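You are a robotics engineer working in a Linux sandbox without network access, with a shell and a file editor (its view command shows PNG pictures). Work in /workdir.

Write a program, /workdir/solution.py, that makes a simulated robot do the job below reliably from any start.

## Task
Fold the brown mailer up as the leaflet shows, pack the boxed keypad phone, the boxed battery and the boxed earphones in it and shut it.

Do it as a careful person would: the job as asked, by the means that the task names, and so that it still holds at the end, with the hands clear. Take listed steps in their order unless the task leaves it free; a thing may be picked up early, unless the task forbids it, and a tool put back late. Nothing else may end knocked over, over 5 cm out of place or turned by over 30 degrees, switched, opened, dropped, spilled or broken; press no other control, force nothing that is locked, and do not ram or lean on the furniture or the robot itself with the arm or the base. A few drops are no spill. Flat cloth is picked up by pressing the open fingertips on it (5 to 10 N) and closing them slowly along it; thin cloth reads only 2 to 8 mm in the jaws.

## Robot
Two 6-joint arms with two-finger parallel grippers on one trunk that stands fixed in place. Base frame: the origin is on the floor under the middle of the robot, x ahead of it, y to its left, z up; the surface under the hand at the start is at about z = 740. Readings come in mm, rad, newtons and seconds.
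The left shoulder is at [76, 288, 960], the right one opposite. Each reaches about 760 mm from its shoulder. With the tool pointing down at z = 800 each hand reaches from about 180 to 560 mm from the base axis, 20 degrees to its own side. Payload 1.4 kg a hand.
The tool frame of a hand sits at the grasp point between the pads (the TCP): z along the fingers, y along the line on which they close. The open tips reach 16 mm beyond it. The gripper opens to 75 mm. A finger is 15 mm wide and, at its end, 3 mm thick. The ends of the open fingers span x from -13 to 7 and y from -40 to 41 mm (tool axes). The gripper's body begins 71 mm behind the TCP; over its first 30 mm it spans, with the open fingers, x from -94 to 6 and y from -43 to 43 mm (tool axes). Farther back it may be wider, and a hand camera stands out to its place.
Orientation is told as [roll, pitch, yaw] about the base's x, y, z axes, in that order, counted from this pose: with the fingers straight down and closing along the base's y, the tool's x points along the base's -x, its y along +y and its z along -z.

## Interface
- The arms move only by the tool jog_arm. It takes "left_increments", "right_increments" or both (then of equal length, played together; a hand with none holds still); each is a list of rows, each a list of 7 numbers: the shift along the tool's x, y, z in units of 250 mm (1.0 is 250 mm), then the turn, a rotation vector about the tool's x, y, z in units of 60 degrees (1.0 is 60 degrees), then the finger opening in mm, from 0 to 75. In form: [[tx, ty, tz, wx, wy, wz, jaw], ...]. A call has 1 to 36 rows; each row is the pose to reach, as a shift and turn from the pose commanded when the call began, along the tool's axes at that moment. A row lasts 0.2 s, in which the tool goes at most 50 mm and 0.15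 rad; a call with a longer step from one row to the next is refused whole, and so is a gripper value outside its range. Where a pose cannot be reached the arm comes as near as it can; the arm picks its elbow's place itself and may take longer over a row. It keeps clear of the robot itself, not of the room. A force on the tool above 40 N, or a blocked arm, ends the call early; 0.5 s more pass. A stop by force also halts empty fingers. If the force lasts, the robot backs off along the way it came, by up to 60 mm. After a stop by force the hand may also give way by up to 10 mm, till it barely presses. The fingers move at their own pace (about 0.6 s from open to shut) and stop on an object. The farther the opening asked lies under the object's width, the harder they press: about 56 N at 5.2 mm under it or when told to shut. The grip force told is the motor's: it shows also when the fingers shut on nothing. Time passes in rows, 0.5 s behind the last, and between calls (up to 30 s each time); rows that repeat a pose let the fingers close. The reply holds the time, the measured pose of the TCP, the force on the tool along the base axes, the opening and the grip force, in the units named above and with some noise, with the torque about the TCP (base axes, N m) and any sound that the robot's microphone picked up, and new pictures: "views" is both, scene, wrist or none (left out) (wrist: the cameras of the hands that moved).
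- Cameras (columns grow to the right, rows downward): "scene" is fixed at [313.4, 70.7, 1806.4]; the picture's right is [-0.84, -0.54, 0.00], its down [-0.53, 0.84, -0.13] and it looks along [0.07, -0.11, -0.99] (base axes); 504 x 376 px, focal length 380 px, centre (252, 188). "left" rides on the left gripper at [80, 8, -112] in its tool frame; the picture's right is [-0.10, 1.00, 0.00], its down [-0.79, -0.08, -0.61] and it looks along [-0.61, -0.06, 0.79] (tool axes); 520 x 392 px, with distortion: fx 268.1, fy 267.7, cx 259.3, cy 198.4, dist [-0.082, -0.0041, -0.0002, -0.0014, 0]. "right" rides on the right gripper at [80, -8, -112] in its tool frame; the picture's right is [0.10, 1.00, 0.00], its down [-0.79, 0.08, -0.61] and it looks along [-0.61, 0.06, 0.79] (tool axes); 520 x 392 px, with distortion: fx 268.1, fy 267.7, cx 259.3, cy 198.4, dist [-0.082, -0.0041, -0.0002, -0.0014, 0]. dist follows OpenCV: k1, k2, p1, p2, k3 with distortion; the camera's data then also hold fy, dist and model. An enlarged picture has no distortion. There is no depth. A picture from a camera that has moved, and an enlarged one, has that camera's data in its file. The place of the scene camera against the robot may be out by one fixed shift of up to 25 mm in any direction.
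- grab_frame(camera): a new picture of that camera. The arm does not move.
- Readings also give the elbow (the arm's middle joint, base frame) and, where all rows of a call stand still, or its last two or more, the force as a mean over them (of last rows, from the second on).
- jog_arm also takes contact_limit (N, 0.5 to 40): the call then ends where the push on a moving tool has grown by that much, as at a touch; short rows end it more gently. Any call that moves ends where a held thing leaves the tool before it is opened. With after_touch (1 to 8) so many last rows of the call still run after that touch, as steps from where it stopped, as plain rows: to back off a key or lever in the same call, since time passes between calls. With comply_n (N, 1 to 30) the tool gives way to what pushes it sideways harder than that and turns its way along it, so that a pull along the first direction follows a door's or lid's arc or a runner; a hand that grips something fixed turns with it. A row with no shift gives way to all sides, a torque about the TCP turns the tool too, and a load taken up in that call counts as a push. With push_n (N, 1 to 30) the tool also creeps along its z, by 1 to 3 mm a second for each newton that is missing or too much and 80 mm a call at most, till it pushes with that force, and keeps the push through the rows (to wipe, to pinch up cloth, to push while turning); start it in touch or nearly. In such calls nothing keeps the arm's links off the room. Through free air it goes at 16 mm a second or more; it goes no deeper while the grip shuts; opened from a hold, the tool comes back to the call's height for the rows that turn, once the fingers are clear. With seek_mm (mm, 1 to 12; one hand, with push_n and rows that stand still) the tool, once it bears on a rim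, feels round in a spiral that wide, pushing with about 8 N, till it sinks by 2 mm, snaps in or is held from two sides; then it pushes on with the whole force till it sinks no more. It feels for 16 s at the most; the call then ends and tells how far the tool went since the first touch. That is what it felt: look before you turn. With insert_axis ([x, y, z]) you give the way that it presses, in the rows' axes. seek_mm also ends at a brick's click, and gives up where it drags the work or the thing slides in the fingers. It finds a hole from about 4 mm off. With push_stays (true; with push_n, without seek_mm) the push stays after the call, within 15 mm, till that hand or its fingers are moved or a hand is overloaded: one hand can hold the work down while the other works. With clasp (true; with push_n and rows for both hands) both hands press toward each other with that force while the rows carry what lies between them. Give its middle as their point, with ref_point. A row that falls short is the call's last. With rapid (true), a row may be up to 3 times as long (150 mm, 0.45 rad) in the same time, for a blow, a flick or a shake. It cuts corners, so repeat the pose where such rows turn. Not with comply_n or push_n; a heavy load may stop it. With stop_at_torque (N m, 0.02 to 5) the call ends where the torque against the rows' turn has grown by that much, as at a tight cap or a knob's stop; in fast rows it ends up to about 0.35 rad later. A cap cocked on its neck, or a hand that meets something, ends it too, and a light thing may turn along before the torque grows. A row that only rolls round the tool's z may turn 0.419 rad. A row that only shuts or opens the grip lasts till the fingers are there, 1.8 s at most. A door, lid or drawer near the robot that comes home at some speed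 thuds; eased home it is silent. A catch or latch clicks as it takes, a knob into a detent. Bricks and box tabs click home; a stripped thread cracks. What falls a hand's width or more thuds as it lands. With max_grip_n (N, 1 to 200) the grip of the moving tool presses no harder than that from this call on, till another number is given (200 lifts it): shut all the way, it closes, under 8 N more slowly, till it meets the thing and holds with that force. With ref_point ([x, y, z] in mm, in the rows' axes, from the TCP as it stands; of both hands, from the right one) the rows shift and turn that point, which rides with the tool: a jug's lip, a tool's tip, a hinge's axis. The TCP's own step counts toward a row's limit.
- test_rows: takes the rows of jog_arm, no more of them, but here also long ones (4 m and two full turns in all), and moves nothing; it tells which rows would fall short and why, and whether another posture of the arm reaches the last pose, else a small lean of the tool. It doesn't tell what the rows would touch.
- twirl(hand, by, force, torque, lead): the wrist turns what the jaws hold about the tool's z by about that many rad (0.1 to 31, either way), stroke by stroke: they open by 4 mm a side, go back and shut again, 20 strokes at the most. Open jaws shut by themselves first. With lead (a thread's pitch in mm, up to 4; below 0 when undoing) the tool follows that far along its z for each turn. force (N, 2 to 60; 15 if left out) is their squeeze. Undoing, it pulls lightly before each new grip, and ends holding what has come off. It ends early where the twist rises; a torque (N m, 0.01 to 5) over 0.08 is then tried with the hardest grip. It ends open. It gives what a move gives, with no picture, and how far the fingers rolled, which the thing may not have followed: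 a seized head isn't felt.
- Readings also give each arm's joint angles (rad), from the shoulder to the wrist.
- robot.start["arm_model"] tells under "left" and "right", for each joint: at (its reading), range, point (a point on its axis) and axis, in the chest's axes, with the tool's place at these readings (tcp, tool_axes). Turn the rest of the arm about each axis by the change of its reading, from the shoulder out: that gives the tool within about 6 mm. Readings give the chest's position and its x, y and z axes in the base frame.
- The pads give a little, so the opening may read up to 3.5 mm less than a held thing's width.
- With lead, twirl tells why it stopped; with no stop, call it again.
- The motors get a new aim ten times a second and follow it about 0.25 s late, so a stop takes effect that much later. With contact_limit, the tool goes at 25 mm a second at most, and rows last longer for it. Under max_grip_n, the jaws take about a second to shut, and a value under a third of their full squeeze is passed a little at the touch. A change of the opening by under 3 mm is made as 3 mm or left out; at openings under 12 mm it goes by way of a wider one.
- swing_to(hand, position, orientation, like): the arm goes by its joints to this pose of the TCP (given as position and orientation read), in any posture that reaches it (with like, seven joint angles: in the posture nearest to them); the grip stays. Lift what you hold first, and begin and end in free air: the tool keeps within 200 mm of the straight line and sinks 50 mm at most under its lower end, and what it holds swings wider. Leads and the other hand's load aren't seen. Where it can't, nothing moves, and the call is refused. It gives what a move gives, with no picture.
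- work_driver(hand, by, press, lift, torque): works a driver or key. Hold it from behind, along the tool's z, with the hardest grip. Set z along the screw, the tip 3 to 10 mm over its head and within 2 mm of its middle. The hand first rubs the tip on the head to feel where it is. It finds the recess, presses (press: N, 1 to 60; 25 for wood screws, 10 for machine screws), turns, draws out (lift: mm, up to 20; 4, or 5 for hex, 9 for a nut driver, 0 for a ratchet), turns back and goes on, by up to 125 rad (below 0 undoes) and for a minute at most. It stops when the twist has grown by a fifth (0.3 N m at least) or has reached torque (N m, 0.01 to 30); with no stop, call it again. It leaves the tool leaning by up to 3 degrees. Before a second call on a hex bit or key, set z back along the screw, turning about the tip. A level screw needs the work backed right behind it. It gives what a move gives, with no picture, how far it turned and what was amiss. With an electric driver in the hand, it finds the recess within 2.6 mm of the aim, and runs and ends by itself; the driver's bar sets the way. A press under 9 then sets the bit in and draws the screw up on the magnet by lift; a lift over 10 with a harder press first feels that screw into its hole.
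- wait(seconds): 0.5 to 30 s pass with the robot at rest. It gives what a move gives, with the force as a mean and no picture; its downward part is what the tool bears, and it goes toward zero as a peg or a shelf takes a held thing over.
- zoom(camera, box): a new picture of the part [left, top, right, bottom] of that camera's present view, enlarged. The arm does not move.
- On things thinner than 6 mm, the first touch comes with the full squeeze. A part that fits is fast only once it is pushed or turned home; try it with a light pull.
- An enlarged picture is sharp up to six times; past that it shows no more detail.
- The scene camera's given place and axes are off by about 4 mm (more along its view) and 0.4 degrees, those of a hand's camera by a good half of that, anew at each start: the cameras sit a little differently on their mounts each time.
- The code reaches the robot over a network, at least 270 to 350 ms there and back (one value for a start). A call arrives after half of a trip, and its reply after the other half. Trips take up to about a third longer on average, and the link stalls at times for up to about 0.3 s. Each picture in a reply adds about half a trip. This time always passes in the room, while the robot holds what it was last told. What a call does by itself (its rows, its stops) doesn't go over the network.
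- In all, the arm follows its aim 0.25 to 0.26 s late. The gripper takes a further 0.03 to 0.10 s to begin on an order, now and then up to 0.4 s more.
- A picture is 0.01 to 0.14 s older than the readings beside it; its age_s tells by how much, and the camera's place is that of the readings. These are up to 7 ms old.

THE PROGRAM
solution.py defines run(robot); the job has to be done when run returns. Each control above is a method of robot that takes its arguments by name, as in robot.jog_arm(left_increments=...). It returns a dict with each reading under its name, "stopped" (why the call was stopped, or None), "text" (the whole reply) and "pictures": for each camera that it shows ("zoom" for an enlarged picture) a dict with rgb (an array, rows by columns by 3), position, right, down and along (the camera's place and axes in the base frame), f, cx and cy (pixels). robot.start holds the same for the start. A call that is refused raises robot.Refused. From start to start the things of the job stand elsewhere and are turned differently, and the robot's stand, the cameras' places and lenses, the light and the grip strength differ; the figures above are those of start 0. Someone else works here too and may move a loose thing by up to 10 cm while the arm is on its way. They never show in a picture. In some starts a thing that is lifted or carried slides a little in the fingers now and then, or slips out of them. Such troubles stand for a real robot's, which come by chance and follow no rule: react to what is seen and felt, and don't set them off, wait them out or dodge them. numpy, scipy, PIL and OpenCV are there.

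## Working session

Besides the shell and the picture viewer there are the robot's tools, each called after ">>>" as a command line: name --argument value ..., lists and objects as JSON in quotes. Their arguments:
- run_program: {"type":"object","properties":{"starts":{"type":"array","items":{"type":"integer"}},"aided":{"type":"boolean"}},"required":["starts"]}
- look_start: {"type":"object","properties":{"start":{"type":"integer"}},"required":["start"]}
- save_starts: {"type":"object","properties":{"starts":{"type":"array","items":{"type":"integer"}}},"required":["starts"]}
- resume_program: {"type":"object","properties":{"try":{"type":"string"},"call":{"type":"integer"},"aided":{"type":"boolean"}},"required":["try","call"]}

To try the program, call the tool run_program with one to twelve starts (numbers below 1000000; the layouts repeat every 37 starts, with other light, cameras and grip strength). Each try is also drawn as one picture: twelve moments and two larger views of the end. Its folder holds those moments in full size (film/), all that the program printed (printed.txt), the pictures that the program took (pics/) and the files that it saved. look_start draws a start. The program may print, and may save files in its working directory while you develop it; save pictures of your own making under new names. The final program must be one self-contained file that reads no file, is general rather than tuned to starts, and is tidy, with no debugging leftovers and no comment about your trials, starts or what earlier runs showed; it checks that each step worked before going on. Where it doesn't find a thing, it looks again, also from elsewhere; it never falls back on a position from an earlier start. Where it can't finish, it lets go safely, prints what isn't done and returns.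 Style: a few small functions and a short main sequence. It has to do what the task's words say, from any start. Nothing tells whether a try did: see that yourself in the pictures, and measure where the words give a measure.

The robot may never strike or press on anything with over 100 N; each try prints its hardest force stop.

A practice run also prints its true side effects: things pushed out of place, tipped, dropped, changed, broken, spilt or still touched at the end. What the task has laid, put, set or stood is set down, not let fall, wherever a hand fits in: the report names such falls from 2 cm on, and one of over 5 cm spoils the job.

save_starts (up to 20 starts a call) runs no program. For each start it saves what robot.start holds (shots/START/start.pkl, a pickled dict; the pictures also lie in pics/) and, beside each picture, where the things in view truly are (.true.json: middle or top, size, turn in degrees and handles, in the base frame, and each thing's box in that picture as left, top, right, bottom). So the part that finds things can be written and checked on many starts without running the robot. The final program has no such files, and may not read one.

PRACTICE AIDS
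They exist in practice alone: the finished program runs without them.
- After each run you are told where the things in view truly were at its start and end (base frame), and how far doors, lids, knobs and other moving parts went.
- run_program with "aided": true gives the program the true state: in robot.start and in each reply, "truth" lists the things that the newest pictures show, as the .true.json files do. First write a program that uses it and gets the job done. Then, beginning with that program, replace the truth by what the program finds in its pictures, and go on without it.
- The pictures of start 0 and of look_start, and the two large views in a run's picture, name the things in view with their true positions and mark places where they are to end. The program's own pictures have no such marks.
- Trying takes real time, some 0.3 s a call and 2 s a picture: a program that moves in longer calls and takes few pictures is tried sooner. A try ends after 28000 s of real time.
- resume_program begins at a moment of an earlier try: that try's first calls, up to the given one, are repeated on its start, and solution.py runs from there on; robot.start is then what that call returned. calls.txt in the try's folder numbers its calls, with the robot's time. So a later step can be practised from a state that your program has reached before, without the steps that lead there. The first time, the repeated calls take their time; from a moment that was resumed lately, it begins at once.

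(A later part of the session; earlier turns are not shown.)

```bash
cd /workdir && cat src/e_job.py src/f_fold.py
```

```text
# ---------------------------------------------------------------- the work place

class Job:
    """The robot's arms and sight, and the mailer."""

    def __init__(self, robot):
        self.robot, self.arms = robot, Arms(robot)
        self.scene = View(robot.start["pictures"]["scene"])
        self.box = Mailer(*find_blank(self.scene))
        self.sight = Sight(self.arms, self.box)
        self.table, self.goods = Table([self.scene]), goods()

    def move(self, ways, step=40, steady=False, **options):
        for side in ways:
            self.arms[side].extra = self.arms[side].extra * steady
        if not self.arms.move(ways, step, **options):
            raise Failed("an arm met something unforeseen")

    def follow(self, ways, firm, step=9, most=12, slack=4):
        """Move in short steps; the `firm` hands make up for their lag, with up to `most` N. False if they cannot."""
        arms = self.arms
        last = {side: replace(arms[side].aim, force=arms[side].aim.force - arms[side].extra) for side in ways}
        for n in range(max(map(len, ways.values()))):
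            goal = {side: way[min(n, len(way) - 1)] for side, way in ways.items()}
            parts = max(gap((last[side].place(aim.tip), last[side].R), (aim.point, aim.R), step, 0.25) for side, aim in goal.items())
            for share in np.arange(1, parts + 1) / parts:
                aims = {side: last[side].toward(aim, share) for side, aim in goal.items()}
                for _ in range(4):
                    self.move({side: [replace(aim, force=aim.force + arms[side].extra)] for side, aim in aims.items()}, step / 2, steady=True)
                    lag = {side: aims[side].point - arms[side].tip() for side in firm}
                    for side in firm:
                        force = arms[side].aim.force + 0.8 * arms[side].force_for(lag[side])
                        arms[side].extra = force * min(1, most / np.linalg.norm(force)) - aims[side].force
                    if max(map(np.linalg.norm, lag.values())) < slack:
                        break
                if max(map(np.linalg.norm, lag.values())) > 4 * slack:
                    return False
            last = goal
        return True

    def views(self, ways):
        """Move the hands and take their cameras' pictures once they are at rest."""
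        self.move({side: way + way[-1:] * 2 for side, way in ways.items()}, views="wrist")
        return [View(self.arms.reply["pictures"][NAME[side]], self.arms[side]) for side in ways]

    def look(self, ways):
        return sum(map(self.sight.fit, self.views(ways)))

    def measure(self, ways, folds):
        """Find the mailer, and the angles of these creases within their ranges, from the ends of the ways."""
        if self.sight.search(self.views(ways), folds) < 40:
            raise Failed("the mailer is not where it was")

    def overview(self, middle, radius):
        """An enlarged view by the scene camera of the room around a point."""
        self.sight.adopt(self.sight.gather(), self.scene)
        rows, columns = self.scene.project(middle + radius * np.r_[np.eye(3)[:2], -np.eye(3)[:2]])
        height, width = self.scene.brown.shape
        half = np.hypot(rows[0] - rows[2], columns[0] - columns[2]) / 2 * np.array([width / height, 1])
        centre = np.array([columns.mean(), rows.mean()])
        box = np.clip([centre - half, centre + half], 0, [width, height]).ravel()
        view = View(self.robot.zoom(camera="scene", box=[int(edge) for edge in box])["pictures"]["zoom"])
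        self.sight.adopt(self.sight.gather(), view)
        return view


def parked(side, height=160):
    return Aim(np.array([270, 330.0 * side, TABLE + height]), yaw(0) * [-1, 1, -1], 0)


LOOKOUTS = [((-60, 170, 120), (0, -15), 0), ((70, 140, 80), (10, -55), 10), ((30, 110, 80), (0, -68), 0),
            ((-50, 130, 150), (20, -10), 20), ((20, 130, 90), (40, -10), -90), ((40, 120, 90), (30, 0), 0)]


def calibrate(job):
    """Learn the arms' errors by viewing the flat blank in many postures."""
    seen = job.sight.fit(job.scene)
    for side in NAME:
        seen += job.sight.fit(View(job.robot.start["pictures"][NAME[side]], job.arms[side]))
    job.look({side: [parked(side, 200)] for side in NAME})
    job.sight.fit(job.overview(job.box.place, 300))
    around = Mailer(400, 0, 0)
    seen = [job.look({side: [around.aim(side, *lookout)] for side in NAME}) for lookout in LOOKOUTS]
    if np.median(seen) < 150:
        raise Failed("the mailer is not to be found")


PIVOT = np.array([50.0, 0, 0])                               # middle of the least circle around the blank
SPOTS = np.array([(x, y, 0) for x in range(-105, 290, 20) for y in range(-210, 211, 20)
                  if (PATTERN[y + 286:y + 315, x + 286:x + 315] >= 0).mean() > 0.93])


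def between(start, goal, share):
    """The blank on its way from one place to another."""
    heading = start.heading + share * ((goal.heading - start.heading + 180) % 360 - 180)
    a, b = (box.place + yaw(box.heading) @ PIVOT for box in (start, goal))
    return Mailer(*(a + share * (b - a) - yaw(heading) @ PIVOT)[:2], heading)


def pins(job, stages):
    """Two spots far apart on the blank that the left and the right hand can follow through the stages."""
    paths = np.array([box.place + SPOTS @ yaw(box.heading).T for box in stages])
    ease = {}
    for side in NAME:
        reach = np.linalg.norm(paths[..., :2] - [60, 300 * side], axis=2)
        ease[side] = np.minimum(np.minimum(reach - 240, 490 - reach), job.table.inside(paths) - 15).min(0)
    apart = np.linalg.norm(SPOTS[:, None] - SPOTS, axis=2)
    aside = (paths[:, :, None, 1] - paths[:, None, :, 1]).min(0) - 150
    ease = np.minimum(np.minimum(ease[LEFT][:, None], ease[RIGHT]), aside)
    score = np.where(ease > 0, np.minimum(apart, 330) + np.minimum(ease, 30), 0)
    left, right = np.unravel_index(score.argmax(), score.shape)
    return {LEFT: SPOTS[left], RIGHT: SPOTS[right]} if score.max() > 220 else None


def drag(job, stages, spots, press=7.0):
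    """Two fingertips press on spots of the flat card and take it through the stages."""
    box, ways = job.box, {}
    for side, spot in spots.items():
        path = np.array([stage.place + yaw(stage.heading) @ spot for stage in stages]) + 4 * UP
        pulls = [(press * 0.42 + 0.2) * unit(step) for step in np.gradient(path, axis=0) + 1e-6]
        tool = Mailer(0, 0, 0).aim(side, (0, 0, 0), (10, -10), -30).R
        down = [(path[0] + 50 * UP, 0 * UP), (path[0] + 10 * UP, 0 * UP), (path[0], -UP), (path[0], -press * UP)]
        along = [(point, pull - press * UP) for point, pull in zip(path, pulls)]
        up = [(path[-1], -press * UP), (path[-1], -press * UP), (path[-1] + 5 * UP, 0 * UP), (path[-1] + 50 * UP, 0 * UP)]
        ways[side] = [Aim(point, tool, 0, TIP, force) for point, force in down + along + up]
    job.move({side: way[:2] for side, way in ways.items()})
    job.move({side: way[2:] for side, way in ways.items()}, 14)
    box.place, box.heading = stages[-1].place, stages[-1].heading


def stroke(job, goal):
    """Drag the blank as far toward the goal as the hands can follow it in one go."""
    for share in (1, 0.7, 0.5, 0.35, 0.25, 0.15):
        stages = [between(job.box, goal, part) for part in np.linspace(0, share, 9)]
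        spots = pins(job, stages) if abs(stages[-1].heading - job.box.heading) < 70 else None
        if spots:
            return drag(job, stages, spots)
    raise Failed("the mailer lies out of reach")


def find_again(job):
    """Find the flat blank anew, with the hands out of the way."""
    box = job.box
    job.move({side: [parked(side)] for side in NAME})
    view = job.overview(box.place, 380)
    box.place[0], box.place[1], box.heading = find_blank(view)
    job.sight.unsettle(POSE, [5, 5, 2])
    if job.sight.fit(view) < 80:
        raise Failed("the mailer is not to be found")


def place_blank(job, goal):
    box = job.box
    for _ in range(10):
        if np.linalg.norm(goal.place - box.place) < 12 and abs((goal.heading - box.heading + 180) % 360 - 180) < 4:
            return
        stroke(job, goal)
        meant = box.place.copy(), box.heading; find_again(job); note('drag meant %s %.0f saw %s %.1f' % (fmt(meant[0][:2]), meant[1], fmt(box.place[:2], 1), box.heading))
    raise Failed("the mailer does not slide to the work place")


# ---------------------------------------------------------------- folding the end walls and their ears

BACK, FRONT, LID, TUCK = ("back", 0), ("front", 0), ("lid", 0), ("tuck", 0)
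END = {BACK: 1, FRONT: -1}
EDGE, HEEL = (4, 0, 16), (-4.5, 0, 16)                       # the shut tips at their straight and their slanted edge
WORK, NEAR = Mailer(450, -10, 0), Mailer(422, -10, 0)


def ear(wall, side):
    return wall[0] + " ear", side


def read(table, angle):
    """The values that a table, with angles in its first column, gives for an angle."""
    angles, *columns = np.transpose(table)
    return [np.interp(angle, angles, column) for column in columns]


def slant(lean, twist):
    """Lean and twist of a hand that comes in from its side, leaning along the line on which it closes."""
    s, c = sincos(twist)
    return (lean * s, -lean * c), twist


def hold(job, side, spot, lean, twist, force, height=30):
    """Aims that set the shut fingers down on the card and press."""
    return [job.box.aim(side, (*spot, z), lean, twist, 0, np.multiply(force, share))
            for z, share in ((height, 0), (14, 0), (5, 0.1), (5, 1))]


def shifted(job, side, aim, *shifts):
    """The aim, without its force, moved by each of these shifts in the mailer's frame."""
    return [replace(aim, point=aim.point + yaw(job.box.heading) @ [x, y * side, z], force=np.zeros(3)) for x, y, z in shifts]


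def rise(job, side, height=30):
    """Aims that ease a hand's pressure and lift it straight up."""
    return shifted(job, side, job.arms[side].aim, (0, 0, 3), (0, 0, height))


def aside(job, side):
    """Where a hand waits, clear of the box and with a view of it."""
    return job.box.aim(side, (-20, 200, 140), (10, -45))


def above(job, side):
    """Where a hand sees the raised lid against the table."""
    return job.box.aim(side, (-50, 150, 260), (20, -15))


def gate(job, side, twist=-90):
    """Where a hand turns on its way in over the floor, or out."""
    return job.box.aim(side, (-10, 170, 110), (5, -28), twist)


def hold_front(job, side, height=38):
    """Pinch the front wall, stand it upright, draw the box to the near work place and press it down."""
    def grip(angle, z, jaw, force=0):
        x = -59 - 50 * sincos(angle)[1]
        return box.aim(side, (x, 48, z), (0, -22), -90, jaw, (0, -0.15 * force, -force))
    box = job.box
    rest, box.angle[FRONT] = box.angle[FRONT], 90
    job.move({side: [gate(job, side), grip(rest, 95, 44)]})
    job.move({side: [grip(rest, height, 44)] * 2 + [grip(90, height, 20)] + [grip(90, height, 0)] * 4}, 20)
    if np.linalg.norm(box.place - NEAR.place) > 15 or abs(box.heading) > 5:
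        box.place, box.heading = NEAR.place.copy(), NEAR.heading
        job.move({side: [grip(90, height, 0, 0.5)] * 2}, 8)
    job.move({side: [grip(90, height, 0, 13)]})
    job.measure({-side: [aside(job, -side)]}, {BACK: (box.angle[BACK] - 12, 95)})


def let_go(job, side, jaw=36):
    """Ease a hand's pressure, open it, and lift it out."""
    eased, up = shifted(job, side, job.arms[side].aim, (0, 0, 1), (0, 10, 60))
    job.move({side: [eased] * 2 + [replace(eased, jaw=jaw)] * 4 + [replace(up, jaw=jaw), gate(job, side)]}, 25)


def survey(job, folds, lookout=aside):
    job.measure({side: [lookout(job, side)] for side in NAME}, folds)


def scrape(job, side, flap, x, edge, peak, push=8):
    """Lift a flat flap by the friction of one pad on its cut edge."""
    def pad(angle, out=0, push=0, lift=0, z=0.5):
        box = job.box.folded({(flap, side): angle})
        return box.aim(side, (x, edge + out, z), (0, -8), 0, 56, (0, -push, lift), (1, 28, 16), flap)
    job.move({side: [pad(0, 8, z=50), pad(0, 8, z=8)]}, 25)
    job.move({side: [pad(0, 8, 0, -1), pad(0, 8, 0, -3), pad(0, 8, 0, -3), pad(0, 3, 1, -2), pad(0, 0, 2, -2)]
              + [pad(0, 0, push, lift) for lift in np.arange(-2, 1.1, 0.5)]}, 4)
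    job.move({side: [pad(angle, 0, push, 1) for angle in np.linspace(5, peak, 5)]}, 3)
    job.move({side: [pad(peak, 0, 1, 1), pad(peak - 5, 12), pad(peak / 2, 25)]}, 10)


def loosen_ear(job, wall):
    """Bend a wall's left ear off the table, so that a finger fits under it."""
    end, flap = END[wall], ear(wall, LEFT)
    for _ in range(4):
        if job.box.angle[flap] > 8:
            return
        job.move({RIGHT: hold(job, RIGHT, (15 * end + 15, 48), (14, -22), -90, (0, -3, -17))}, 25)
        scrape(job, LEFT, flap[0], 83 * end, 149.5, 48)
        job.measure({LEFT: [job.box.aim(LEFT, (70 * end - 10, 190, 70), (5, -35), 10, 75)]}, {flap: (0, 45)})
        job.move({RIGHT: rise(job, RIGHT)})
    raise Failed("an ear does not come off the table")


PRIES = {                                   # wall's angle, finger's y and z on the wall, its lean, twist and roll
    BACK: [(0, 100, 3, 66, 35, 0), (3, 98, 2, 66, 35, 0), (10, 94, 0, 66, 35, 0), (20, 91, -2, 68, 30, 8),
           (40, 90, -3, 72, 20, 20), (64, 90, -3, 74, 12, 33)],
    FRONT: [(0, 100, 3, 66, 30, 0), (3, 98, 2, 66, 30, 0), (10, 93, 0, 66, 28, 0), (20, 92, -2, 66, 28, 0),
            (40, 91, -3, 66, 28, 0), (60, 90, -3, 63, 32, 0), (85, 90, -3, 58, 38, 0)]}


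def pry(job, wall):
    """Wedge the lower one of the open fingers under the ear and raise the wall on it."""
    end, table = END[wall], PRIES[wall]
    peak, rest = table[-1][0], table[-1][0] / 2
    outer, inner = (112, 84) if wall == BACK else (107, 97)

    def finger(angle, push=0, lift=0, x=outer, out=0, up=0):
        y, z, lean, twist, roll = read(table, angle)
        return job.box.folded({wall: angle}).aim(LEFT, (x * end, y + out, z + up), *slant(lean, twist), 75,
                                                 (0, -push, lift), (3, 37.5, 16), wall[0], -roll)
    holder = (hold(job, RIGHT, (10, 15), (15, -25), -90, (2, -3, -18)) if wall == BACK else
              hold(job, RIGHT, (5, 28), (14, -27), -95, (-1.5, -4, -17)))
    job.move({LEFT: [job.box.aim(LEFT, (inner * end, 175, 30), *slant(50, 20), 75, tip=(3, 37.5, 16)),
                     finger(0, x=inner, out=70, up=17), finger(0, x=inner, out=60, up=3)], RIGHT: holder}, 25)
    job.move({LEFT: [finger(0, 0, -0.5, inner + 3, 45), finger(0, 1, 0, 104, 20, 1), finger(0, 2, -0.5, out=3), finger(0, 4)]}, 6)
    job.move({LEFT: [finger(3, 4, 5)]}, 3); note('3', LEFT)
    job.follow({LEFT: [finger(row[0], 3 if row[0] < 30 or wall == BACK else 1, 5) for row in table[2:]]}, [LEFT], most=9); note('pried', LEFT)
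    job.move({LEFT: [finger(0.77 * peak, lift=1.5), finger(rest, up=-3), finger(rest, x=inner + 10, out=80)]}, 12)
    job.measure({LEFT: [job.box.aim(LEFT, (65 * end, 200, 65), (10, -48), 10, 75), job.box.aim(LEFT, (30 * end + 10, 185, 135), (15, -35), 5)]},
                {wall: (0, 70), ear(wall, LEFT): (0, 90)})
    job.move({RIGHT: rise(job, RIGHT)})


BACK_PUSH = [                               # wall's angle, finger's place on the blank, its lean and twist, its push
    (30, 184, 108, -24, 20, -74, 15, 2), (55, 184, 108, -14, 11, -75, 8, 2), (75, 184, 108, -8, 0, -72, 0, 2),
    (95, 184, 108, -4, -7, -66, -6, 2), (122, 184, 108, -3, -8, -54, -8, 2), (132, 150, 69, -3, -8, -38, -35, 3),
    (142, 114, 30, -3, -8, -24, -70, 5), (155, 114, 30, -3, -8, -24, -70, 10), (170, 114, 30, -3, -8, -24, -70, 14)]


def push_back(job):
    """Bend the back wall forward by the lid's wing and let it spring back. Once it stands half way,
    the other hand holds a side flap instead of the floor, and the finger slides down onto the wall and irons it."""
    rest = job.box.angle[BACK]
    peak, after = (170, 85) if rest > 52 else (122, 62)

    def finger(angle, share=0, out=0, off=0):
        x, y, z, *lean, twist, push = read(BACK_PUSH, angle)
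        return job.box.folded({BACK: angle}).aim(LEFT, (x, y + out, z - off), lean, twist, 0,
                                                 np.array([-0.25, 0, 1]) * push * share, EDGE, "back")

    def holder(angle):
        lean, force = read([(55, 18, 16), (75, 28, 14), (95, 38, 11), (120, 47, 9)], angle)
        return (hold(job, RIGHT, (10, 157), (5, -28), 0, (1, -3, -16)) if peak > 130 else
                hold(job, RIGHT, (-30, 22), (lean, -10), -90, (2.3, 0, -force)))
    angles = [row[0] for row in BACK_PUSH if rest + 15 < row[0] <= peak]
    job.move({LEFT: [finger(rest, out=92, off=-15), finger(rest, out=67)], RIGHT: holder(0)}, 25)
    job.move({LEFT: [finger(rest, off=2), finger(rest + 10, 0.25)]}, 12)
    for angle in angles:
        job.follow({LEFT: [finger(angle, 1)], RIGHT: holder(angle)[-1:]}, [LEFT], step=18, most=3 + read(BACK_PUSH, angle)[-1], slack=7); note('%d'%angle, LEFT, RIGHT)
    angles = [angle for angle in angles[-2::-1] if angle > after] + [after]
    job.move({LEFT: [finger(angle, 0.4 * (angle > after)) for angle in angles] + [finger(after, off=5), finger(after, out=72, off=5)],
              RIGHT: [holder(angle)[-1] for angle in angles]}, 20)
    job.measure({LEFT: [job.box.aim(LEFT, (40, 210, 150), (10, -45), 10), job.box.aim(LEFT, (-30, 190, 170), (20, -35), 25)]},
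                {BACK: (15, 110), **{ear(BACK, side): (-50, 40) for side in NAME}})
    job.move({RIGHT: rise(job, RIGHT)})


def push_front(job):
    """Ride up the front wall with the fingers' slanted edge and press it nearly flat onto the floor."""
    def finger(angle, off=0, share=1, y=65):
        lean, twist, down = read([(45, 36, 55, 0.5), (80, 32, 18, 0.5), (100, 15, 0, 6), (125, 10, 0, 6), (150, 18, 0, 1), (175, 22, 0, 1)], angle)
        s, c = sincos(max(135 - lean - angle, 0))
        return job.box.folded({FRONT: angle}).aim(LEFT, (-122 + 20 * c, y, -20 * s - off), (lean, -22), twist, 0,
                                                  np.array([down, 0, 4.5]) * share, HEEL, "front")

    def holder(angle):
        pull, force = read([(40, 1, 16), (90, 1.5, 16), (120, 1, 16), (150, 0.5, 9), (170, 0, 9)], angle)
        return hold(job, RIGHT, (30, 25), (15, -22), -95, (-pull, -3, -force))
    rest, peak = job.box.angle[FRONT], 178
    job.move({LEFT: [finger(rest + 10, 25, 0, 170), finger(rest, 10, 0, 130)], RIGHT: holder(rest)}, 25)
    job.move({LEFT: [finger(rest, 8, 0), finger(rest + 10, 0, 0.3)]}, 10)
    angles = np.linspace(rest + 25, peak, 8)
    job.follow({LEFT: [finger(angle) for angle in angles], RIGHT: [holder(angle)[-1] for angle in angles]}, [LEFT], step=12, most=11, slack=6); note('peak', LEFT, RIGHT)
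    job.move({LEFT: [finger(angle, 0, (angle - 90) / (peak - 90)) for angle in np.linspace(peak, 90, 5)[1:]]
              + [finger(90, 15, 0), finger(90, 15, 0, 170)]}, 15)
    job.move({RIGHT: rise(job, RIGHT, 12) + [job.box.aim(RIGHT, (0, 60, 70), (16, -18), -92), gate(job, RIGHT)]})
    survey(job, {FRONT: (30, 110), **{ear(FRONT, side): (-50, 40) for side in NAME}})


def raise_wall(job, wall):
    """Stand an end wall up. Card springs back by half, so it has to be bent nearly flat onto the floor."""
    job.move({RIGHT: [gate(job, RIGHT)]})
    for _ in range(7):
        if job.box.angle[wall] > 82:
            return
        if job.box.angle[wall] < 18:
            loosen_ear(job, wall)
            pry(job, wall)
        else:
            (push_back if wall == BACK else push_front)(job)
    raise Failed("the %s wall does not stay up" % wall[0])


def centre(job):
    """Slide the box to the work place by its flat side flaps."""
    box = job.box
    for _ in range(4):
        if np.linalg.norm(box.place - WORK.place) < 15 and abs(box.heading) < 5:
            return
        drag(job, [between(box, WORK, share) for share in np.linspace(0, 1, 5)], {side: (-25, 190 * side, 0) for side in NAME})
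        survey(job, {})
    raise Failed("the mailer does not slide to the work place")


def bend(job, side, fold, spot, postures, force, lead=25, way=(0, 1, 0.25)):
    """Push a panel at a spot with the shut fingers, up to the last angle of their postures, and let it spring back.
    The postures are rows of angle, lean and twist; the fingers come and go along `way`."""
    def finger(angle, push=0):
        *lean, twist = read(postures, angle)
        return job.box.folded({fold: angle}).aim(side, (*spot, -4), lean, twist, 0, (0, 0, push), EDGE, fold[0])
    rest, peak = job.box.angle[fold], postures[-1][0]
    first, after = finger(rest - lead), max(0.55 * peak, rest)
    job.move({side: shifted(job, side, first, np.multiply(way, 70) + 50 * UP, np.multiply(way, 40))})
    job.move({side: [first]}, 12); note('at', side)
    job.follow({side: [finger(angle, force) for angle in np.linspace(min(rest + 15, peak), peak, 8)]}, [side], step=16, most=3 * force, slack=5); note('peak', side)
    job.move({side: [finger(peak + share * (after - peak), force * (1 - share)) for share in (0.3, 0.65, 1)]
              + shifted(job, side, finger(after - 4), np.multiply(way, 15), np.multiply(way, 80) + 20 * UP)}, 15); note('off', side)
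    job.box.angle[fold] = after


EAR_STROKES = [                             # wall, the ear's angle below which the stroke is needed, postures
    (BACK, 40, [(-62, 0, -55, -45), (-38, 8, -55, -30), (0, 15, -55, -15), (40, 15, -55, 0), (70, 15, -55, 15), (100, 22, -49, 30)]),
    (BACK, 72, [(25, 10, -48, -114), (60, 20, -48, -114), (90, 15, -48, -105), (125, 15, -47, -100), (160, 25, -45, -90)]),
    (FRONT, 72, [(0, 30, -40, -75), (70, 30, -40, -60), (110, 18, -44, -65), (160, 2, -46, -75)])]


def fold_ears(job, side):
    """Swing both ears of a side in between the walls."""
    ears = [ear(wall, side) for wall in END]
    for _ in range(3):
        hold_front(job, -side)
        for wall, below, postures in EAR_STROKES:
            if job.box.angle[ear(wall, side)] < below:
                bend(job, side, ear(wall, side), (74 * END[wall], 139), postures, 1.5, 25 + 5 * END[wall])
        let_go(job, -side)
        survey(job, {**{flap: (-40, 110) for flap in ears}, **{wall: (60, 100) for wall in END}})
        if min(job.box.angle[flap] for flap in ears) >= 72:
            return
    raise Failed("the ears do not stay in")
```

```bash
cd /workdir && cat src/g_sides.py src/h_goods.py src/i_lid.py
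```

```text
# ---------------------------------------------------------------- the double side walls

def rolled(job, side, outer, curl):
    """The mailer with a side's outer wall at an angle and its two further creases curled by so much in all."""
    rim = min(0.7 * curl, 90)
    return job.box.folded({("outer", side): outer, ("rim", side): rim, ("inner", side): curl - rim})


def lift_side(job, side):
    """Bend a side flap off the table by the friction of one pad on its cut edge."""
    def pad(angle, out=0, push=0, lift=0, z=0.5):
        box = rolled(job, side, angle, min(angle, 20))
        return box.aim(side, (-30, 229 + out, z), (angle / 3, -8 - angle / 3), 0, 56, (0, -push, lift), (1, 28, 16), "inner")
    job.move({side: [pad(0, 8, z=50), pad(0, 8, z=8)]}, 25)
    job.move({side: [pad(0, 8, 0, -1), pad(0, 8, 0, -3), pad(0, 8, 0, -3), pad(0, 3, 1, -2), pad(0, 0, 2, -2)]
              + [pad(0, 0, 7, lift) for lift in np.arange(-2, 1.1, 0.5)]
              + [pad(angle, 0, push, 1.2) for angle, push in ((3, 6), (10, 5), (20, 4), (35, 3), (60, 2.5))]}, 4); note('lifted', side, -side)
    job.move({side: [pad(45, 0, 1, 0.5), pad(30, 3), pad(25, 25)]}, 10)
    job.measure({side: [aside(job, side)]}, {("outer", side): (0, 60), ("rim", side): (0, 15)})


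def square_back(job, side):
    """Nudge the back wall upright, till its ears stand on the floor."""
    def finger(angle, push=0, y=122):
        return job.box.folded({BACK: angle}).aim(side, (175, y, -4), (6, -64), -20, 0, (0, 0, push), EDGE, "back")
    rest = job.box.angle[BACK]
    job.move({side: [finger(rest - 10, y=175)]})
    job.move({side: [finger(rest - 10)]}, 20)
    job.follow({side: [finger(rest + 3, 0.5), finger(99, 1.5)]}, [side], most=3); note('square', side, -side)
    job.move({side: [finger(85), finger(85, y=185)]}, 15); note('off', side)
    job.box.angle[BACK] = 90


ROLL = [                                    # outer wall's angle, curl, finger's lean, jaw, push inward and down, its depth
    (70, 20, -55, 0, 1.2, -0.4, -1.5), (88, 25, -50, 0, 1.7, 0, -1.5), (90, 50, -40, 20, 1.8, 1.5, -1.5),
    (90, 75, -25, 52, 1.2, 2.5, -1.5), (90, 90, -15, 58, 0.5, 2.8, -1.5), (90, 105, -8, 56, 0, 2.7, 0),
    (90, 120, -3, 51, 0, 2.4, 0), (90, 130, 0, 46, 0, 2.2, 0), (90, 140, 0, 40, 0, 1.8, 0),
    (90, 150, 0, 34, 0, 1.5, 0), (90, 160, 0, 27, 0, 1, 0)]


def roll_side(job, side):
    """Stand the outer wall up, curl the inner one down inside it with one finger, and pinch the two together."""
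    def finger(outer, curl, lean, jaw, inward, down, z, y=214):
        aim = rolled(job, side, outer, curl).aim(side, (-22, y, z), (22, lean), 0, jaw, tip=(1, -jaw / 2, 16), on="inner")
        return replace(aim, force=yaw(job.box.heading) @ [0, -inward * side, -down])

    def pinch(jaw, down=0.5, z=20):
        return job.box.aim(side, (-21, 101 - max(jaw, 10) / 2, z), (22, 0), 0, jaw, (0, 0, -down))
    rest = job.box.angle["outer", side]
    job.move({side: [finger(rest, 10, -50, 0, 0, 0, -18, 260)]})
    job.move({side: [finger(rest, 10, -55, 0, 0, 0, -18)]}, 12); note('under', side)
    for row in [(rest + 15, 15, -55, 0, 0.7, -0.8, -6)] + ROLL:
        job.follow({side: [finger(*row)]}, [side], step=15, most=5, slack=4 + (row[1] < 100))
        if row[1] in (25, 90, 130, 160): note('%d %d' % row[:2], side)
    job.move({side: [pinch(20)] * 2 + [pinch(13)] * 3})
    job.move({side: [pinch(7)] * 4}); note('7', side)
    job.move({side: [pinch(7, 0)] + [pinch(20, 0)] * 4 + [pinch(20, 0, 90)]}); note('up', side)
    job.box.angle.update({("outer", side): 90, ("rim", side): 80, ("inner", side): 99})


def seat_tabs(job, side, push):
    """Press the double wall down while the other hand pushes its inner foot out, over the slots."""
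    def rim(z, down=0, inward=0):
        return job.box.aim(side, (-12, 81, z), (22, -52), 0, 0, (0, -inward, -down))

    def foot(y, z, push=0):
        return job.box.aim(-side, (-12, -y, z), (22, -36), 0, 0, (0, -push, 0))
    over = job.box.aim(-side, (-15, 60, 130), (22, -25))
    job.move({side: [gate(job, side, 0), rim(90)], -side: [over, foot(40, 90)]})
    job.move({side: [rim(73), rim(66, 1), rim(65, 5)], -side: [foot(70, 30), foot(78, 15)]}, 10); note('on', side, -side)
    job.move({side: [rim(65, 5, push / 3)] * 2 + [rim(65, 2.5 * push, push / 3)] * 3, -side: [foot(87, 14, 1), foot(88, 14, push)]}, 5); note('push', side, -side)
    job.move({side: [rim(65, 8)], -side: [foot(75, 15)]}, 10)
    job.move({side: [rim(67), rim(95), gate(job, side, 0)], -side: [foot(40, 90), over]})


def fold_side(job, side):
    """Raise a side's outer wall and roll its inner wall over the ears, till both tabs have clicked into the floor."""
    locked = job.arms.clicks + 2
    hold_front(job, -side)
    square_back(job, side)
    for _ in range(4):
        if job.box.angle["outer", side] < 15:
            lift_side(job, side)
    roll_side(job, side)
    let_go(job, -side)
    job.box.angle.update({BACK: 87, FRONT: 88})
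    for push in (4, 6, 8):
        survey(job, {})
        if job.arms.clicks >= locked:
            return
        seat_tabs(job, side, push)
    raise Failed("the tabs of the %s wall do not lock" % NAME[side])


# ---------------------------------------------------------------- the goods

PAD = (0, 0, 9)                                              # the part of the pads that holds a good
LIFT = 32
BERTHS = {                                  # place in the box, heading for the left hand, tilt, the leans that fit in
    "phone": ((12, 0, CARD), -90, 14, (25, 15, 35)),
    "battery": ((0, 33, CARD + 19), 0, 0, (30, 38, 24)),
    "earphones": ((0, -33, CARD + 19), 0, 0, (30, 38, 24))}


def grasp(place, heading, lean, up=0, jaw=0, down=0):
    """The aim that holds a good across its width, leaning along its length."""
    return Mailer(*place[:2], heading).aim(LEFT, (0, 0, place[2] - TABLE + 11 + up), (lean, 0), 0, jaw, (0, 0, -down), PAD)


def ease(job, side, aim):
    """How far an arm stays, at an aim, from its limits, the trunk and what stands beside the table."""
    parts, radii = np.array([aim.place(part) for part in ((80, 0, -121), (-75, 0, -72), (-44, 0, -166))]), np.array([25, 45, 80])
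    trunk = np.hypot(np.maximum(parts[:, 0] - 163, 0), np.maximum(parts[:, 2] - 875, 0))
    room = np.minimum(trunk, job.table.margins(parts)[:, 1] + 25) - radii
    return min(*room, 150 * inverse(side, aim.place((0, 0, 0)), aim.R)[1])


def way_to_take(job, place, heading, leans):
    """Hand, heading and lean for taking a good that lies so, or None."""
    side = min(NAME, key=lambda side: abs(place[1] - 300 * side))
    ways = [(side, turn, lean) for lean in leans for turn in heading % 180 - np.array([0, 180])]
    scores = [min(30, *(ease(job, side, grasp(place, turn, lean, up)) for up in (0, 75))) for _, turn, lean in ways]
    return ways[np.argmax(scores)] if max(scores) > 10 else None


def seen_in(job, good, views, height=0):
    for view in views:
        job.sight.adopt(job.sight.gather(), view)
        if good.spot(view, job.table, height):
            return True
    return False


SEARCH = [((270, 330, 160), (0, 0), 0), ((400, 230, 230), (5, 10), 20), ((480, 300, 230), (25, -5), 0), ((290, 240, 230), (-15, 5), 40)]


def seek(job, good):
    """Look for a good on the table, from more and more places."""
    for posture in SEARCH:
        views = job.views({side: [Mailer(0, 0, 0).aim(side, *posture, jaw=75)] for side in NAME})
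        halves = (job.overview(np.array([480, 270.0 * side, TABLE]), 330) for side in sorted(NAME, reverse=good.size[0] > 100))
        if seen_in(job, good, halves) or seen_in(job, good, views):
            return True
    return False


def draw_near(job, good):
    """Press a fingertip on a good that no hand can take, and slide it to where one can."""
    side = min(NAME, key=lambda side: abs(good.place[1] - 300 * side))
    way = unit([450, 300 * side, TABLE] - good.place)
    reach = good.place - [60, 300 * side, TABLE]

    def finger(shift, up, press=0):
        lean = np.interp(np.linalg.norm(reach + shift * way), [200, 450, 640], [-25, 10, 45])
        aim = grasp(good.place + shift * way, np.degrees(np.arctan2(reach[1], reach[0])), lean, good.size[2] - 10 + up)
        return replace(aim, tip=TIP, force=press * (0.45 * way * (shift > 0) - UP))
    job.move({side: [parked(side), finger(0, 60), finger(0, 10)]})
    job.move({side: [finger(0, 0, 1), finger(0, 0, 5), finger(5, 0, 5), finger(100, 0, 5), finger(100, 3), finger(100, 60)]}, 12)
    job.move({side: [parked(side)]})
    good.place = good.place + 100 * way


def take(job, good, side, heading, lean):
    """Look at a good from just above it, and lift it. Gives the heading at which it is held, or None."""
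    meant, jaw = good.place, min(good.size[1] + 24, 75)
    job.move({side: [replace(parked(side), jaw=jaw)]})
    found = seen_in(job, good, job.views({side: [grasp(meant, heading / 2, lean, 110, jaw), grasp(meant, heading, lean, 75, jaw)]}))
    turn = (good.heading - heading + 90) % 180 - 90; note('hover %s %s %.0f m%.0f' % (good.name, fmt(good.place), good.heading, good.misfit))
    if found and np.linalg.norm(good.place - meant) < 25 and abs(turn) < 15:
        heading += turn
        job.move({side: [grasp(good.place, heading, lean, up, jaw) for up in (40, 15, 0, 0)] + [grasp(good.place, heading, lean)] * 4}, 20); note('grip', side)
        if abs(job.arms[side].width - good.size[1] + 2) < 5:
            if job.arms.move({side: [grasp(good.place, heading, lean, LIFT)]}, 20, carrying=True):
                return heading
    if not found:
        good.place = None
    job.move({side: shifted(job, side, replace(job.arms[side].aim, jaw=75), (0, 0, 0), (0, 0, 0), (0, 0, 70)) + [parked(side)]})


def set_down(job, good, side, way, final):
    """Carry a good along the way and let go of it once it rests at the final aim.
    Where the way is barred, the good goes back to where it lay. True if it has arrived."""
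    def lower(way, end):
        return (job.arms.move({side: way + shifted(job, side, end, (0, 0, 25))}, 35, carrying=True) and
                job.arms.move({side: shifted(job, side, end, (0, 0, 4)) + [end] * 2}, 8, carrying=True))
    arm = job.arms[side]
    back = [*way[::-1], arm.aim], shifted(job, side, arm.aim, (0, 0, -LIFT))[0]
    arrived = lower(way, final); note('down', side)
    if not arrived and arm.width > 20:
        nearest = np.argmin([np.linalg.norm(aim.point - arm.aim.point) for aim in back[0]])
        lower(back[0][nearest:], back[1])
    held = arm.width > 20
    opened = replace(arm.aim, jaw=good.size[1] + 9 if held else 0, force=np.zeros(3))
    job.move({side: [opened] * 4 + shifted(job, side, opened, (0, 0, 90 if held else 20))}, 20)
    return arrived and held


def busy_map(job, stages):
    """For each cell of GRID, its distance from where the blank will pass and the hands will work."""
    free = np.ones(GRID.shape[:2], np.uint8)
    for box in stages:
        x, y, _ = np.moveaxis(np.clip((GRID - box.place) @ yaw(box.heading) + 300.5, 0, 599).astype(int), -1, 0)
        free[PATTERN[y, x] >= 0] = 0
    x, y, _ = np.moveaxis((GRID - stages[-1].place) @ yaw(stages[-1].heading), -1, 0)
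    free[(x > -160) & (y < 330) & ((y > -280) & (x < 140) | (y > -150) & (x < 290))] = 0
    return 4 * cv2.distanceTransform(free, cv2.DIST_L2, 5)


def distance(busy, good, place, heading):
    corners = np.array([(x, y, 0) for x in (-0.5, 0, 0.5) for y in (-0.5, 0.5)]) * good.size @ yaw(heading).T + place
    return map_coordinates(busy, ((corners - GRID[0, 0])[:, :2] / 4).T, order=1).min()


def shelve(job, good, busy):
    """Move a good to the nearest free place from which a hand can pack it."""
    way = way_to_take(job, good.place, good.heading, (15, 25, 0, 35, -15, 42, -28))
    if way is None:
        return draw_near(job, good)
    side, heading, lean = way
    others = [other.place for other in job.goods if other is not good and other.place is not None] + [job.box.place]
    places = [np.array([x, y * side, TABLE]) for x in range(300, 601, 20) for y in range(230, 461, 15)]
    options = [(min(distance(busy, good, place, turn), 25) * 20 - np.linalg.norm(place - good.place) / 2 - abs(turn) / 4, n, turn)
               for n, place in enumerate(places) for turn in (0, -45 * side, -90 * side)
               if job.table.inside(place) > 25 + good.size[0] / 2 and np.linalg.norm(others - place, axis=1).min() > 60 + good.size[0] / 2]
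    for _, n, turn in sorted(options, reverse=True):
        if ease(job, side, grasp(places[n], turn, lean, LIFT)) > 15 and way_to_take(job, places[n], turn, BERTHS[good.name][3]):
            heading = take(job, good, side, heading, lean)
            if heading is not None:
                over = [grasp((good.place + places[n]) / 2, (heading + turn) / 2, lean, LIFT), grasp(places[n], turn, lean, LIFT)]
                held = set_down(job, good, side, over, grasp(places[n], turn, lean, down=1))
                good.place, good.heading = places[n] if held else None, turn
                job.move({side: [parked(side)]})
            return
    raise Failed("there is no room for the %s" % good.name)


def clear_goods(job, stages):
    """Move the goods out of the way of the blank, which is to pass through the stages."""
    busy = busy_map(job, stages)
    for good in job.goods:
        seek(job, good)
    for good in job.goods * 4:
        if (good.place is not None or seek(job, good)) and distance(busy, good, good.place, good.heading) < 8:
            shelve(job, good, busy)


def lay_in(job, good, side, heading, lean):
    """Take a good and lay it in its berth."""
    (x, y, z), turn, tilt, _ = BERTHS[good.name]
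    box = job.box

    def over(y, z, down=0):
        aim = grasp(box.place + yaw(box.heading) @ [x, y, z], box.heading + turn * side, lean, down=down)
        return replace(aim, R=rot(yaw(box.heading) @ np.radians([0, -tilt, 0])) @ aim.R)
    heading = take(job, good, side, heading, lean)
    if heading is not None:
        beside = over(250 * side, 90)
        turning = grasp((good.place + beside.point) / 2 * [1, 1, 0] + TABLE * UP, (heading + box.heading + turn * side) / 2, lean, 70)
        if set_down(job, good, side, [turning, beside, over(y, 90)], over(y, z + 0.45 * tilt, 1)):
            job.move({side: [over(y, 105)]})
        job.move({side: [over(250 * side, 105)]})


def packed(job, good):
    """Whether a good is seen to lie inside the box."""
    box, height = job.box, BERTHS[good.name][0][2]
    for side in NAME:
        views = job.views({side: [box.aim(side, (-25, 75, 150), (12, -12), -20, 75)], -side: [aside(job, -side)]})[:1]
        job.move({side: [aside(job, side)]})
        if seen_in(job, good, views, height) and (abs(box.local(LEFT, good.place)[:2]) < [38, 62]).all():
            return True
    return False


def pack(job, good):
    for _ in range(6):
        if good.place is None and not seek(job, good):
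            break
        way = way_to_take(job, good.place, good.heading, BERTHS[good.name][3])
        if way is None:
            shelve(job, good, busy_map(job, [job.box]))
            continue
        survey(job, {})
        lay_in(job, good, *way)
        if packed(job, good):
            return
        good.place = None
    raise Failed("the %s is not in the box" % good.name)


# ---------------------------------------------------------------- the lid

OVER_GOODS = 48
WING_STROKE = [(0, 5, -60, -45), (60, 12, -58, -50), (100, 22, -55, -55), (135, 36, -50, -65), (168, 44, -42, -65)]
TUCK_ROLL = [                               # tuck's angle, how far the lid gives, finger's place on the blank, its lean
    (0, 0, 265, -55), (30, 5, 265, -48), (60, 8, 267, -38), (80, 10, 270, -24), (95, 10, 280, -20), (130, 4, 280, -20)]


def fold_wing(job, side):
    wing = "wing", side
    for _ in range(3):
        hold_front(job, -side, OVER_GOODS)
        bend(job, side, wing, (168, 125), WING_STROKE, 1.5, 15)
        let_go(job, -side)
        survey(job, {LID: (-10, 40), wing: (0, 95)}, above)
        if job.box.angle[wing] > 75:
            return
    raise Failed("the lid's %s wing does not stay in" % NAME[side])


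def fold_tuck(job):
    """Take the tuck flap loosely between the fingers, turn the hand about its crease, and push on with the upper finger.
    The other hand holds a side wall down."""
    def fork(angle, jaw=6, out=0, push=0):
        lid, x, lean = read(TUCK_ROLL, angle)
        s, c = sincos(-lean)
        box = job.box.folded({TUCK: angle, LID: job.box.angle[LID] + lid})
        return box.aim(LEFT, (x + out * c, 38 + out * s, 1.5), (0, lean), -90, jaw, (0, 0, push),
                       (1, (jaw / 2 - 1.5) * (push > 0), 16), "tuck", -min(angle + lid, 84))

    def rim(z, down=0):
        return job.box.aim(RIGHT, (-20, 81, z), (22, -52), 0, 0, (0, -0.15 * down, -down))
    job.move({LEFT: [job.box.aim(LEFT, (35, 150, 240), (20, -50), -80, 50), fork(0, 50, 65)], RIGHT: [gate(job, RIGHT, 0), rim(85)]})
    job.move({LEFT: [fork(0, 50)] + [fork(0)] * 4, RIGHT: [rim(70), rim(66, 1), rim(65, 14)]}, 15); note('fork', LEFT, RIGHT)
    for angle, jaw, push in ((30, 6, 0.5), (60, 6, 2), (80, 6, 4), (95, 36, 4), (112, 36, 4), (128, 36, 4)):
        job.follow({LEFT: [fork(angle, jaw, 0, push)]}, [LEFT], step=25, most=7, slack=5); note('%d' % angle, LEFT)
    job.move({LEFT: [fork(100, 36, 0, 1.5), fork(70, 36), fork(70, 36, 70)]}, 15); note('off', LEFT, RIGHT)
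    job.move({RIGHT: rise(job, RIGHT)})
    job.box.angle[TUCK] = 65
    survey(job, {LID: (-25, 25), TUCK: (20, 100)}, above)


CORNER = (192, 274)                                          # where the fingertips bear on the lid and on the tuck flap


def tuck_in(job):
    """Lower the lid by one fingertip on its tuck flap, pinch flap and lid together so that the flap
    passes inside the front wall, and press the lid home with the other fingertip."""
    def cage(lid, tuck, down=0, slack=0, push=0):
        box = job.box.folded({LID: lid, TUCK: tuck})
        rear, front = (box.local(LEFT, box.aim(LEFT, (x, -15, 0), on=panel[0]).point) for x, panel in zip(CORNER, (LID, TUCK)))
        x, _, z = rear - front
        jaw = min(np.hypot(x, z) + slack, 75)
        lean, roll = read([(0, -48, 25), (40, -38, -3), (60, -28, -3)], lid)
        return box.aim(LEFT, front, (0, lean), -90, jaw, (push, 0, -down), (4, -jaw / 2, 16), roll=-max(np.degrees(np.arctan2(z, x)), roll))

    def press(lid, down):
        return job.box.folded({LID: lid}).aim(LEFT, (CORNER[0], -15, 0), (0, -25), -90, 70, (0, 0, down), (4, 35, 16), "lid", -8)

    def stop(x, y, z, down=0):
        return job.box.aim(RIGHT, (x, y, z), (-3, -53), 0, 0, (0, 0, -down), EDGE)
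    lid, tuck = job.box.angle[LID], job.box.angle[TUCK]
    job.move({RIGHT: [job.box.aim(RIGHT, (45, 180, 120), (18, -50)), stop(80, 110, 40), stop(75, 25, 22)]})
    job.follow({RIGHT: [stop(64, 20, 12)]}, [RIGHT], step=15, most=2, slack=2.5); note('stop', RIGHT)
    job.move({RIGHT: [stop(64, 20, 2, 1), stop(64, 20, 2, 11)]}, 6, steady=True); note('stop', RIGHT)
    job.move({LEFT: shifted(job, LEFT, cage(lid, tuck, 0, 75), (0, 100, 35), (0, 0, 25), (0, 0, 8))}, 25)
    job.follow({LEFT: [cage(angle, tuck + 10, 2.5, 75) for angle in np.linspace(max(lid, 10), 40, 3)]}, [LEFT], step=15, most=6); note('40', LEFT)
    for lid, tuck, slack in ((40, 90, 6), (41, 103, 3), (42, 116, 0), (52, 116, 0), (61, 116, 0), (69, 116, 0)):
        job.follow({LEFT: [cage(lid, tuck, 3, slack, 2)]}, [LEFT], step=12, most=8); note('%d %d' % (lid, tuck), LEFT, RIGHT)
    job.move({LEFT: [press(72, 3)]}, 10); note('open', LEFT)
    job.move({LEFT: [press(82, 5), press(92, 8), press(92, 8)]}, 8); note('pressed', LEFT)
    job.move({LEFT: rise(job, LEFT, 60), RIGHT: [stop(66, 20, 6), stop(75, 25, 22), stop(80, 110, 40), job.box.aim(RIGHT, (45, 180, 120), (18, -50))]}); note('up', LEFT)
    job.box.angle.update({LID: 90, TUCK: 90})
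    survey(job, {LID: (20, 92), TUCK: (40, 110)})
```

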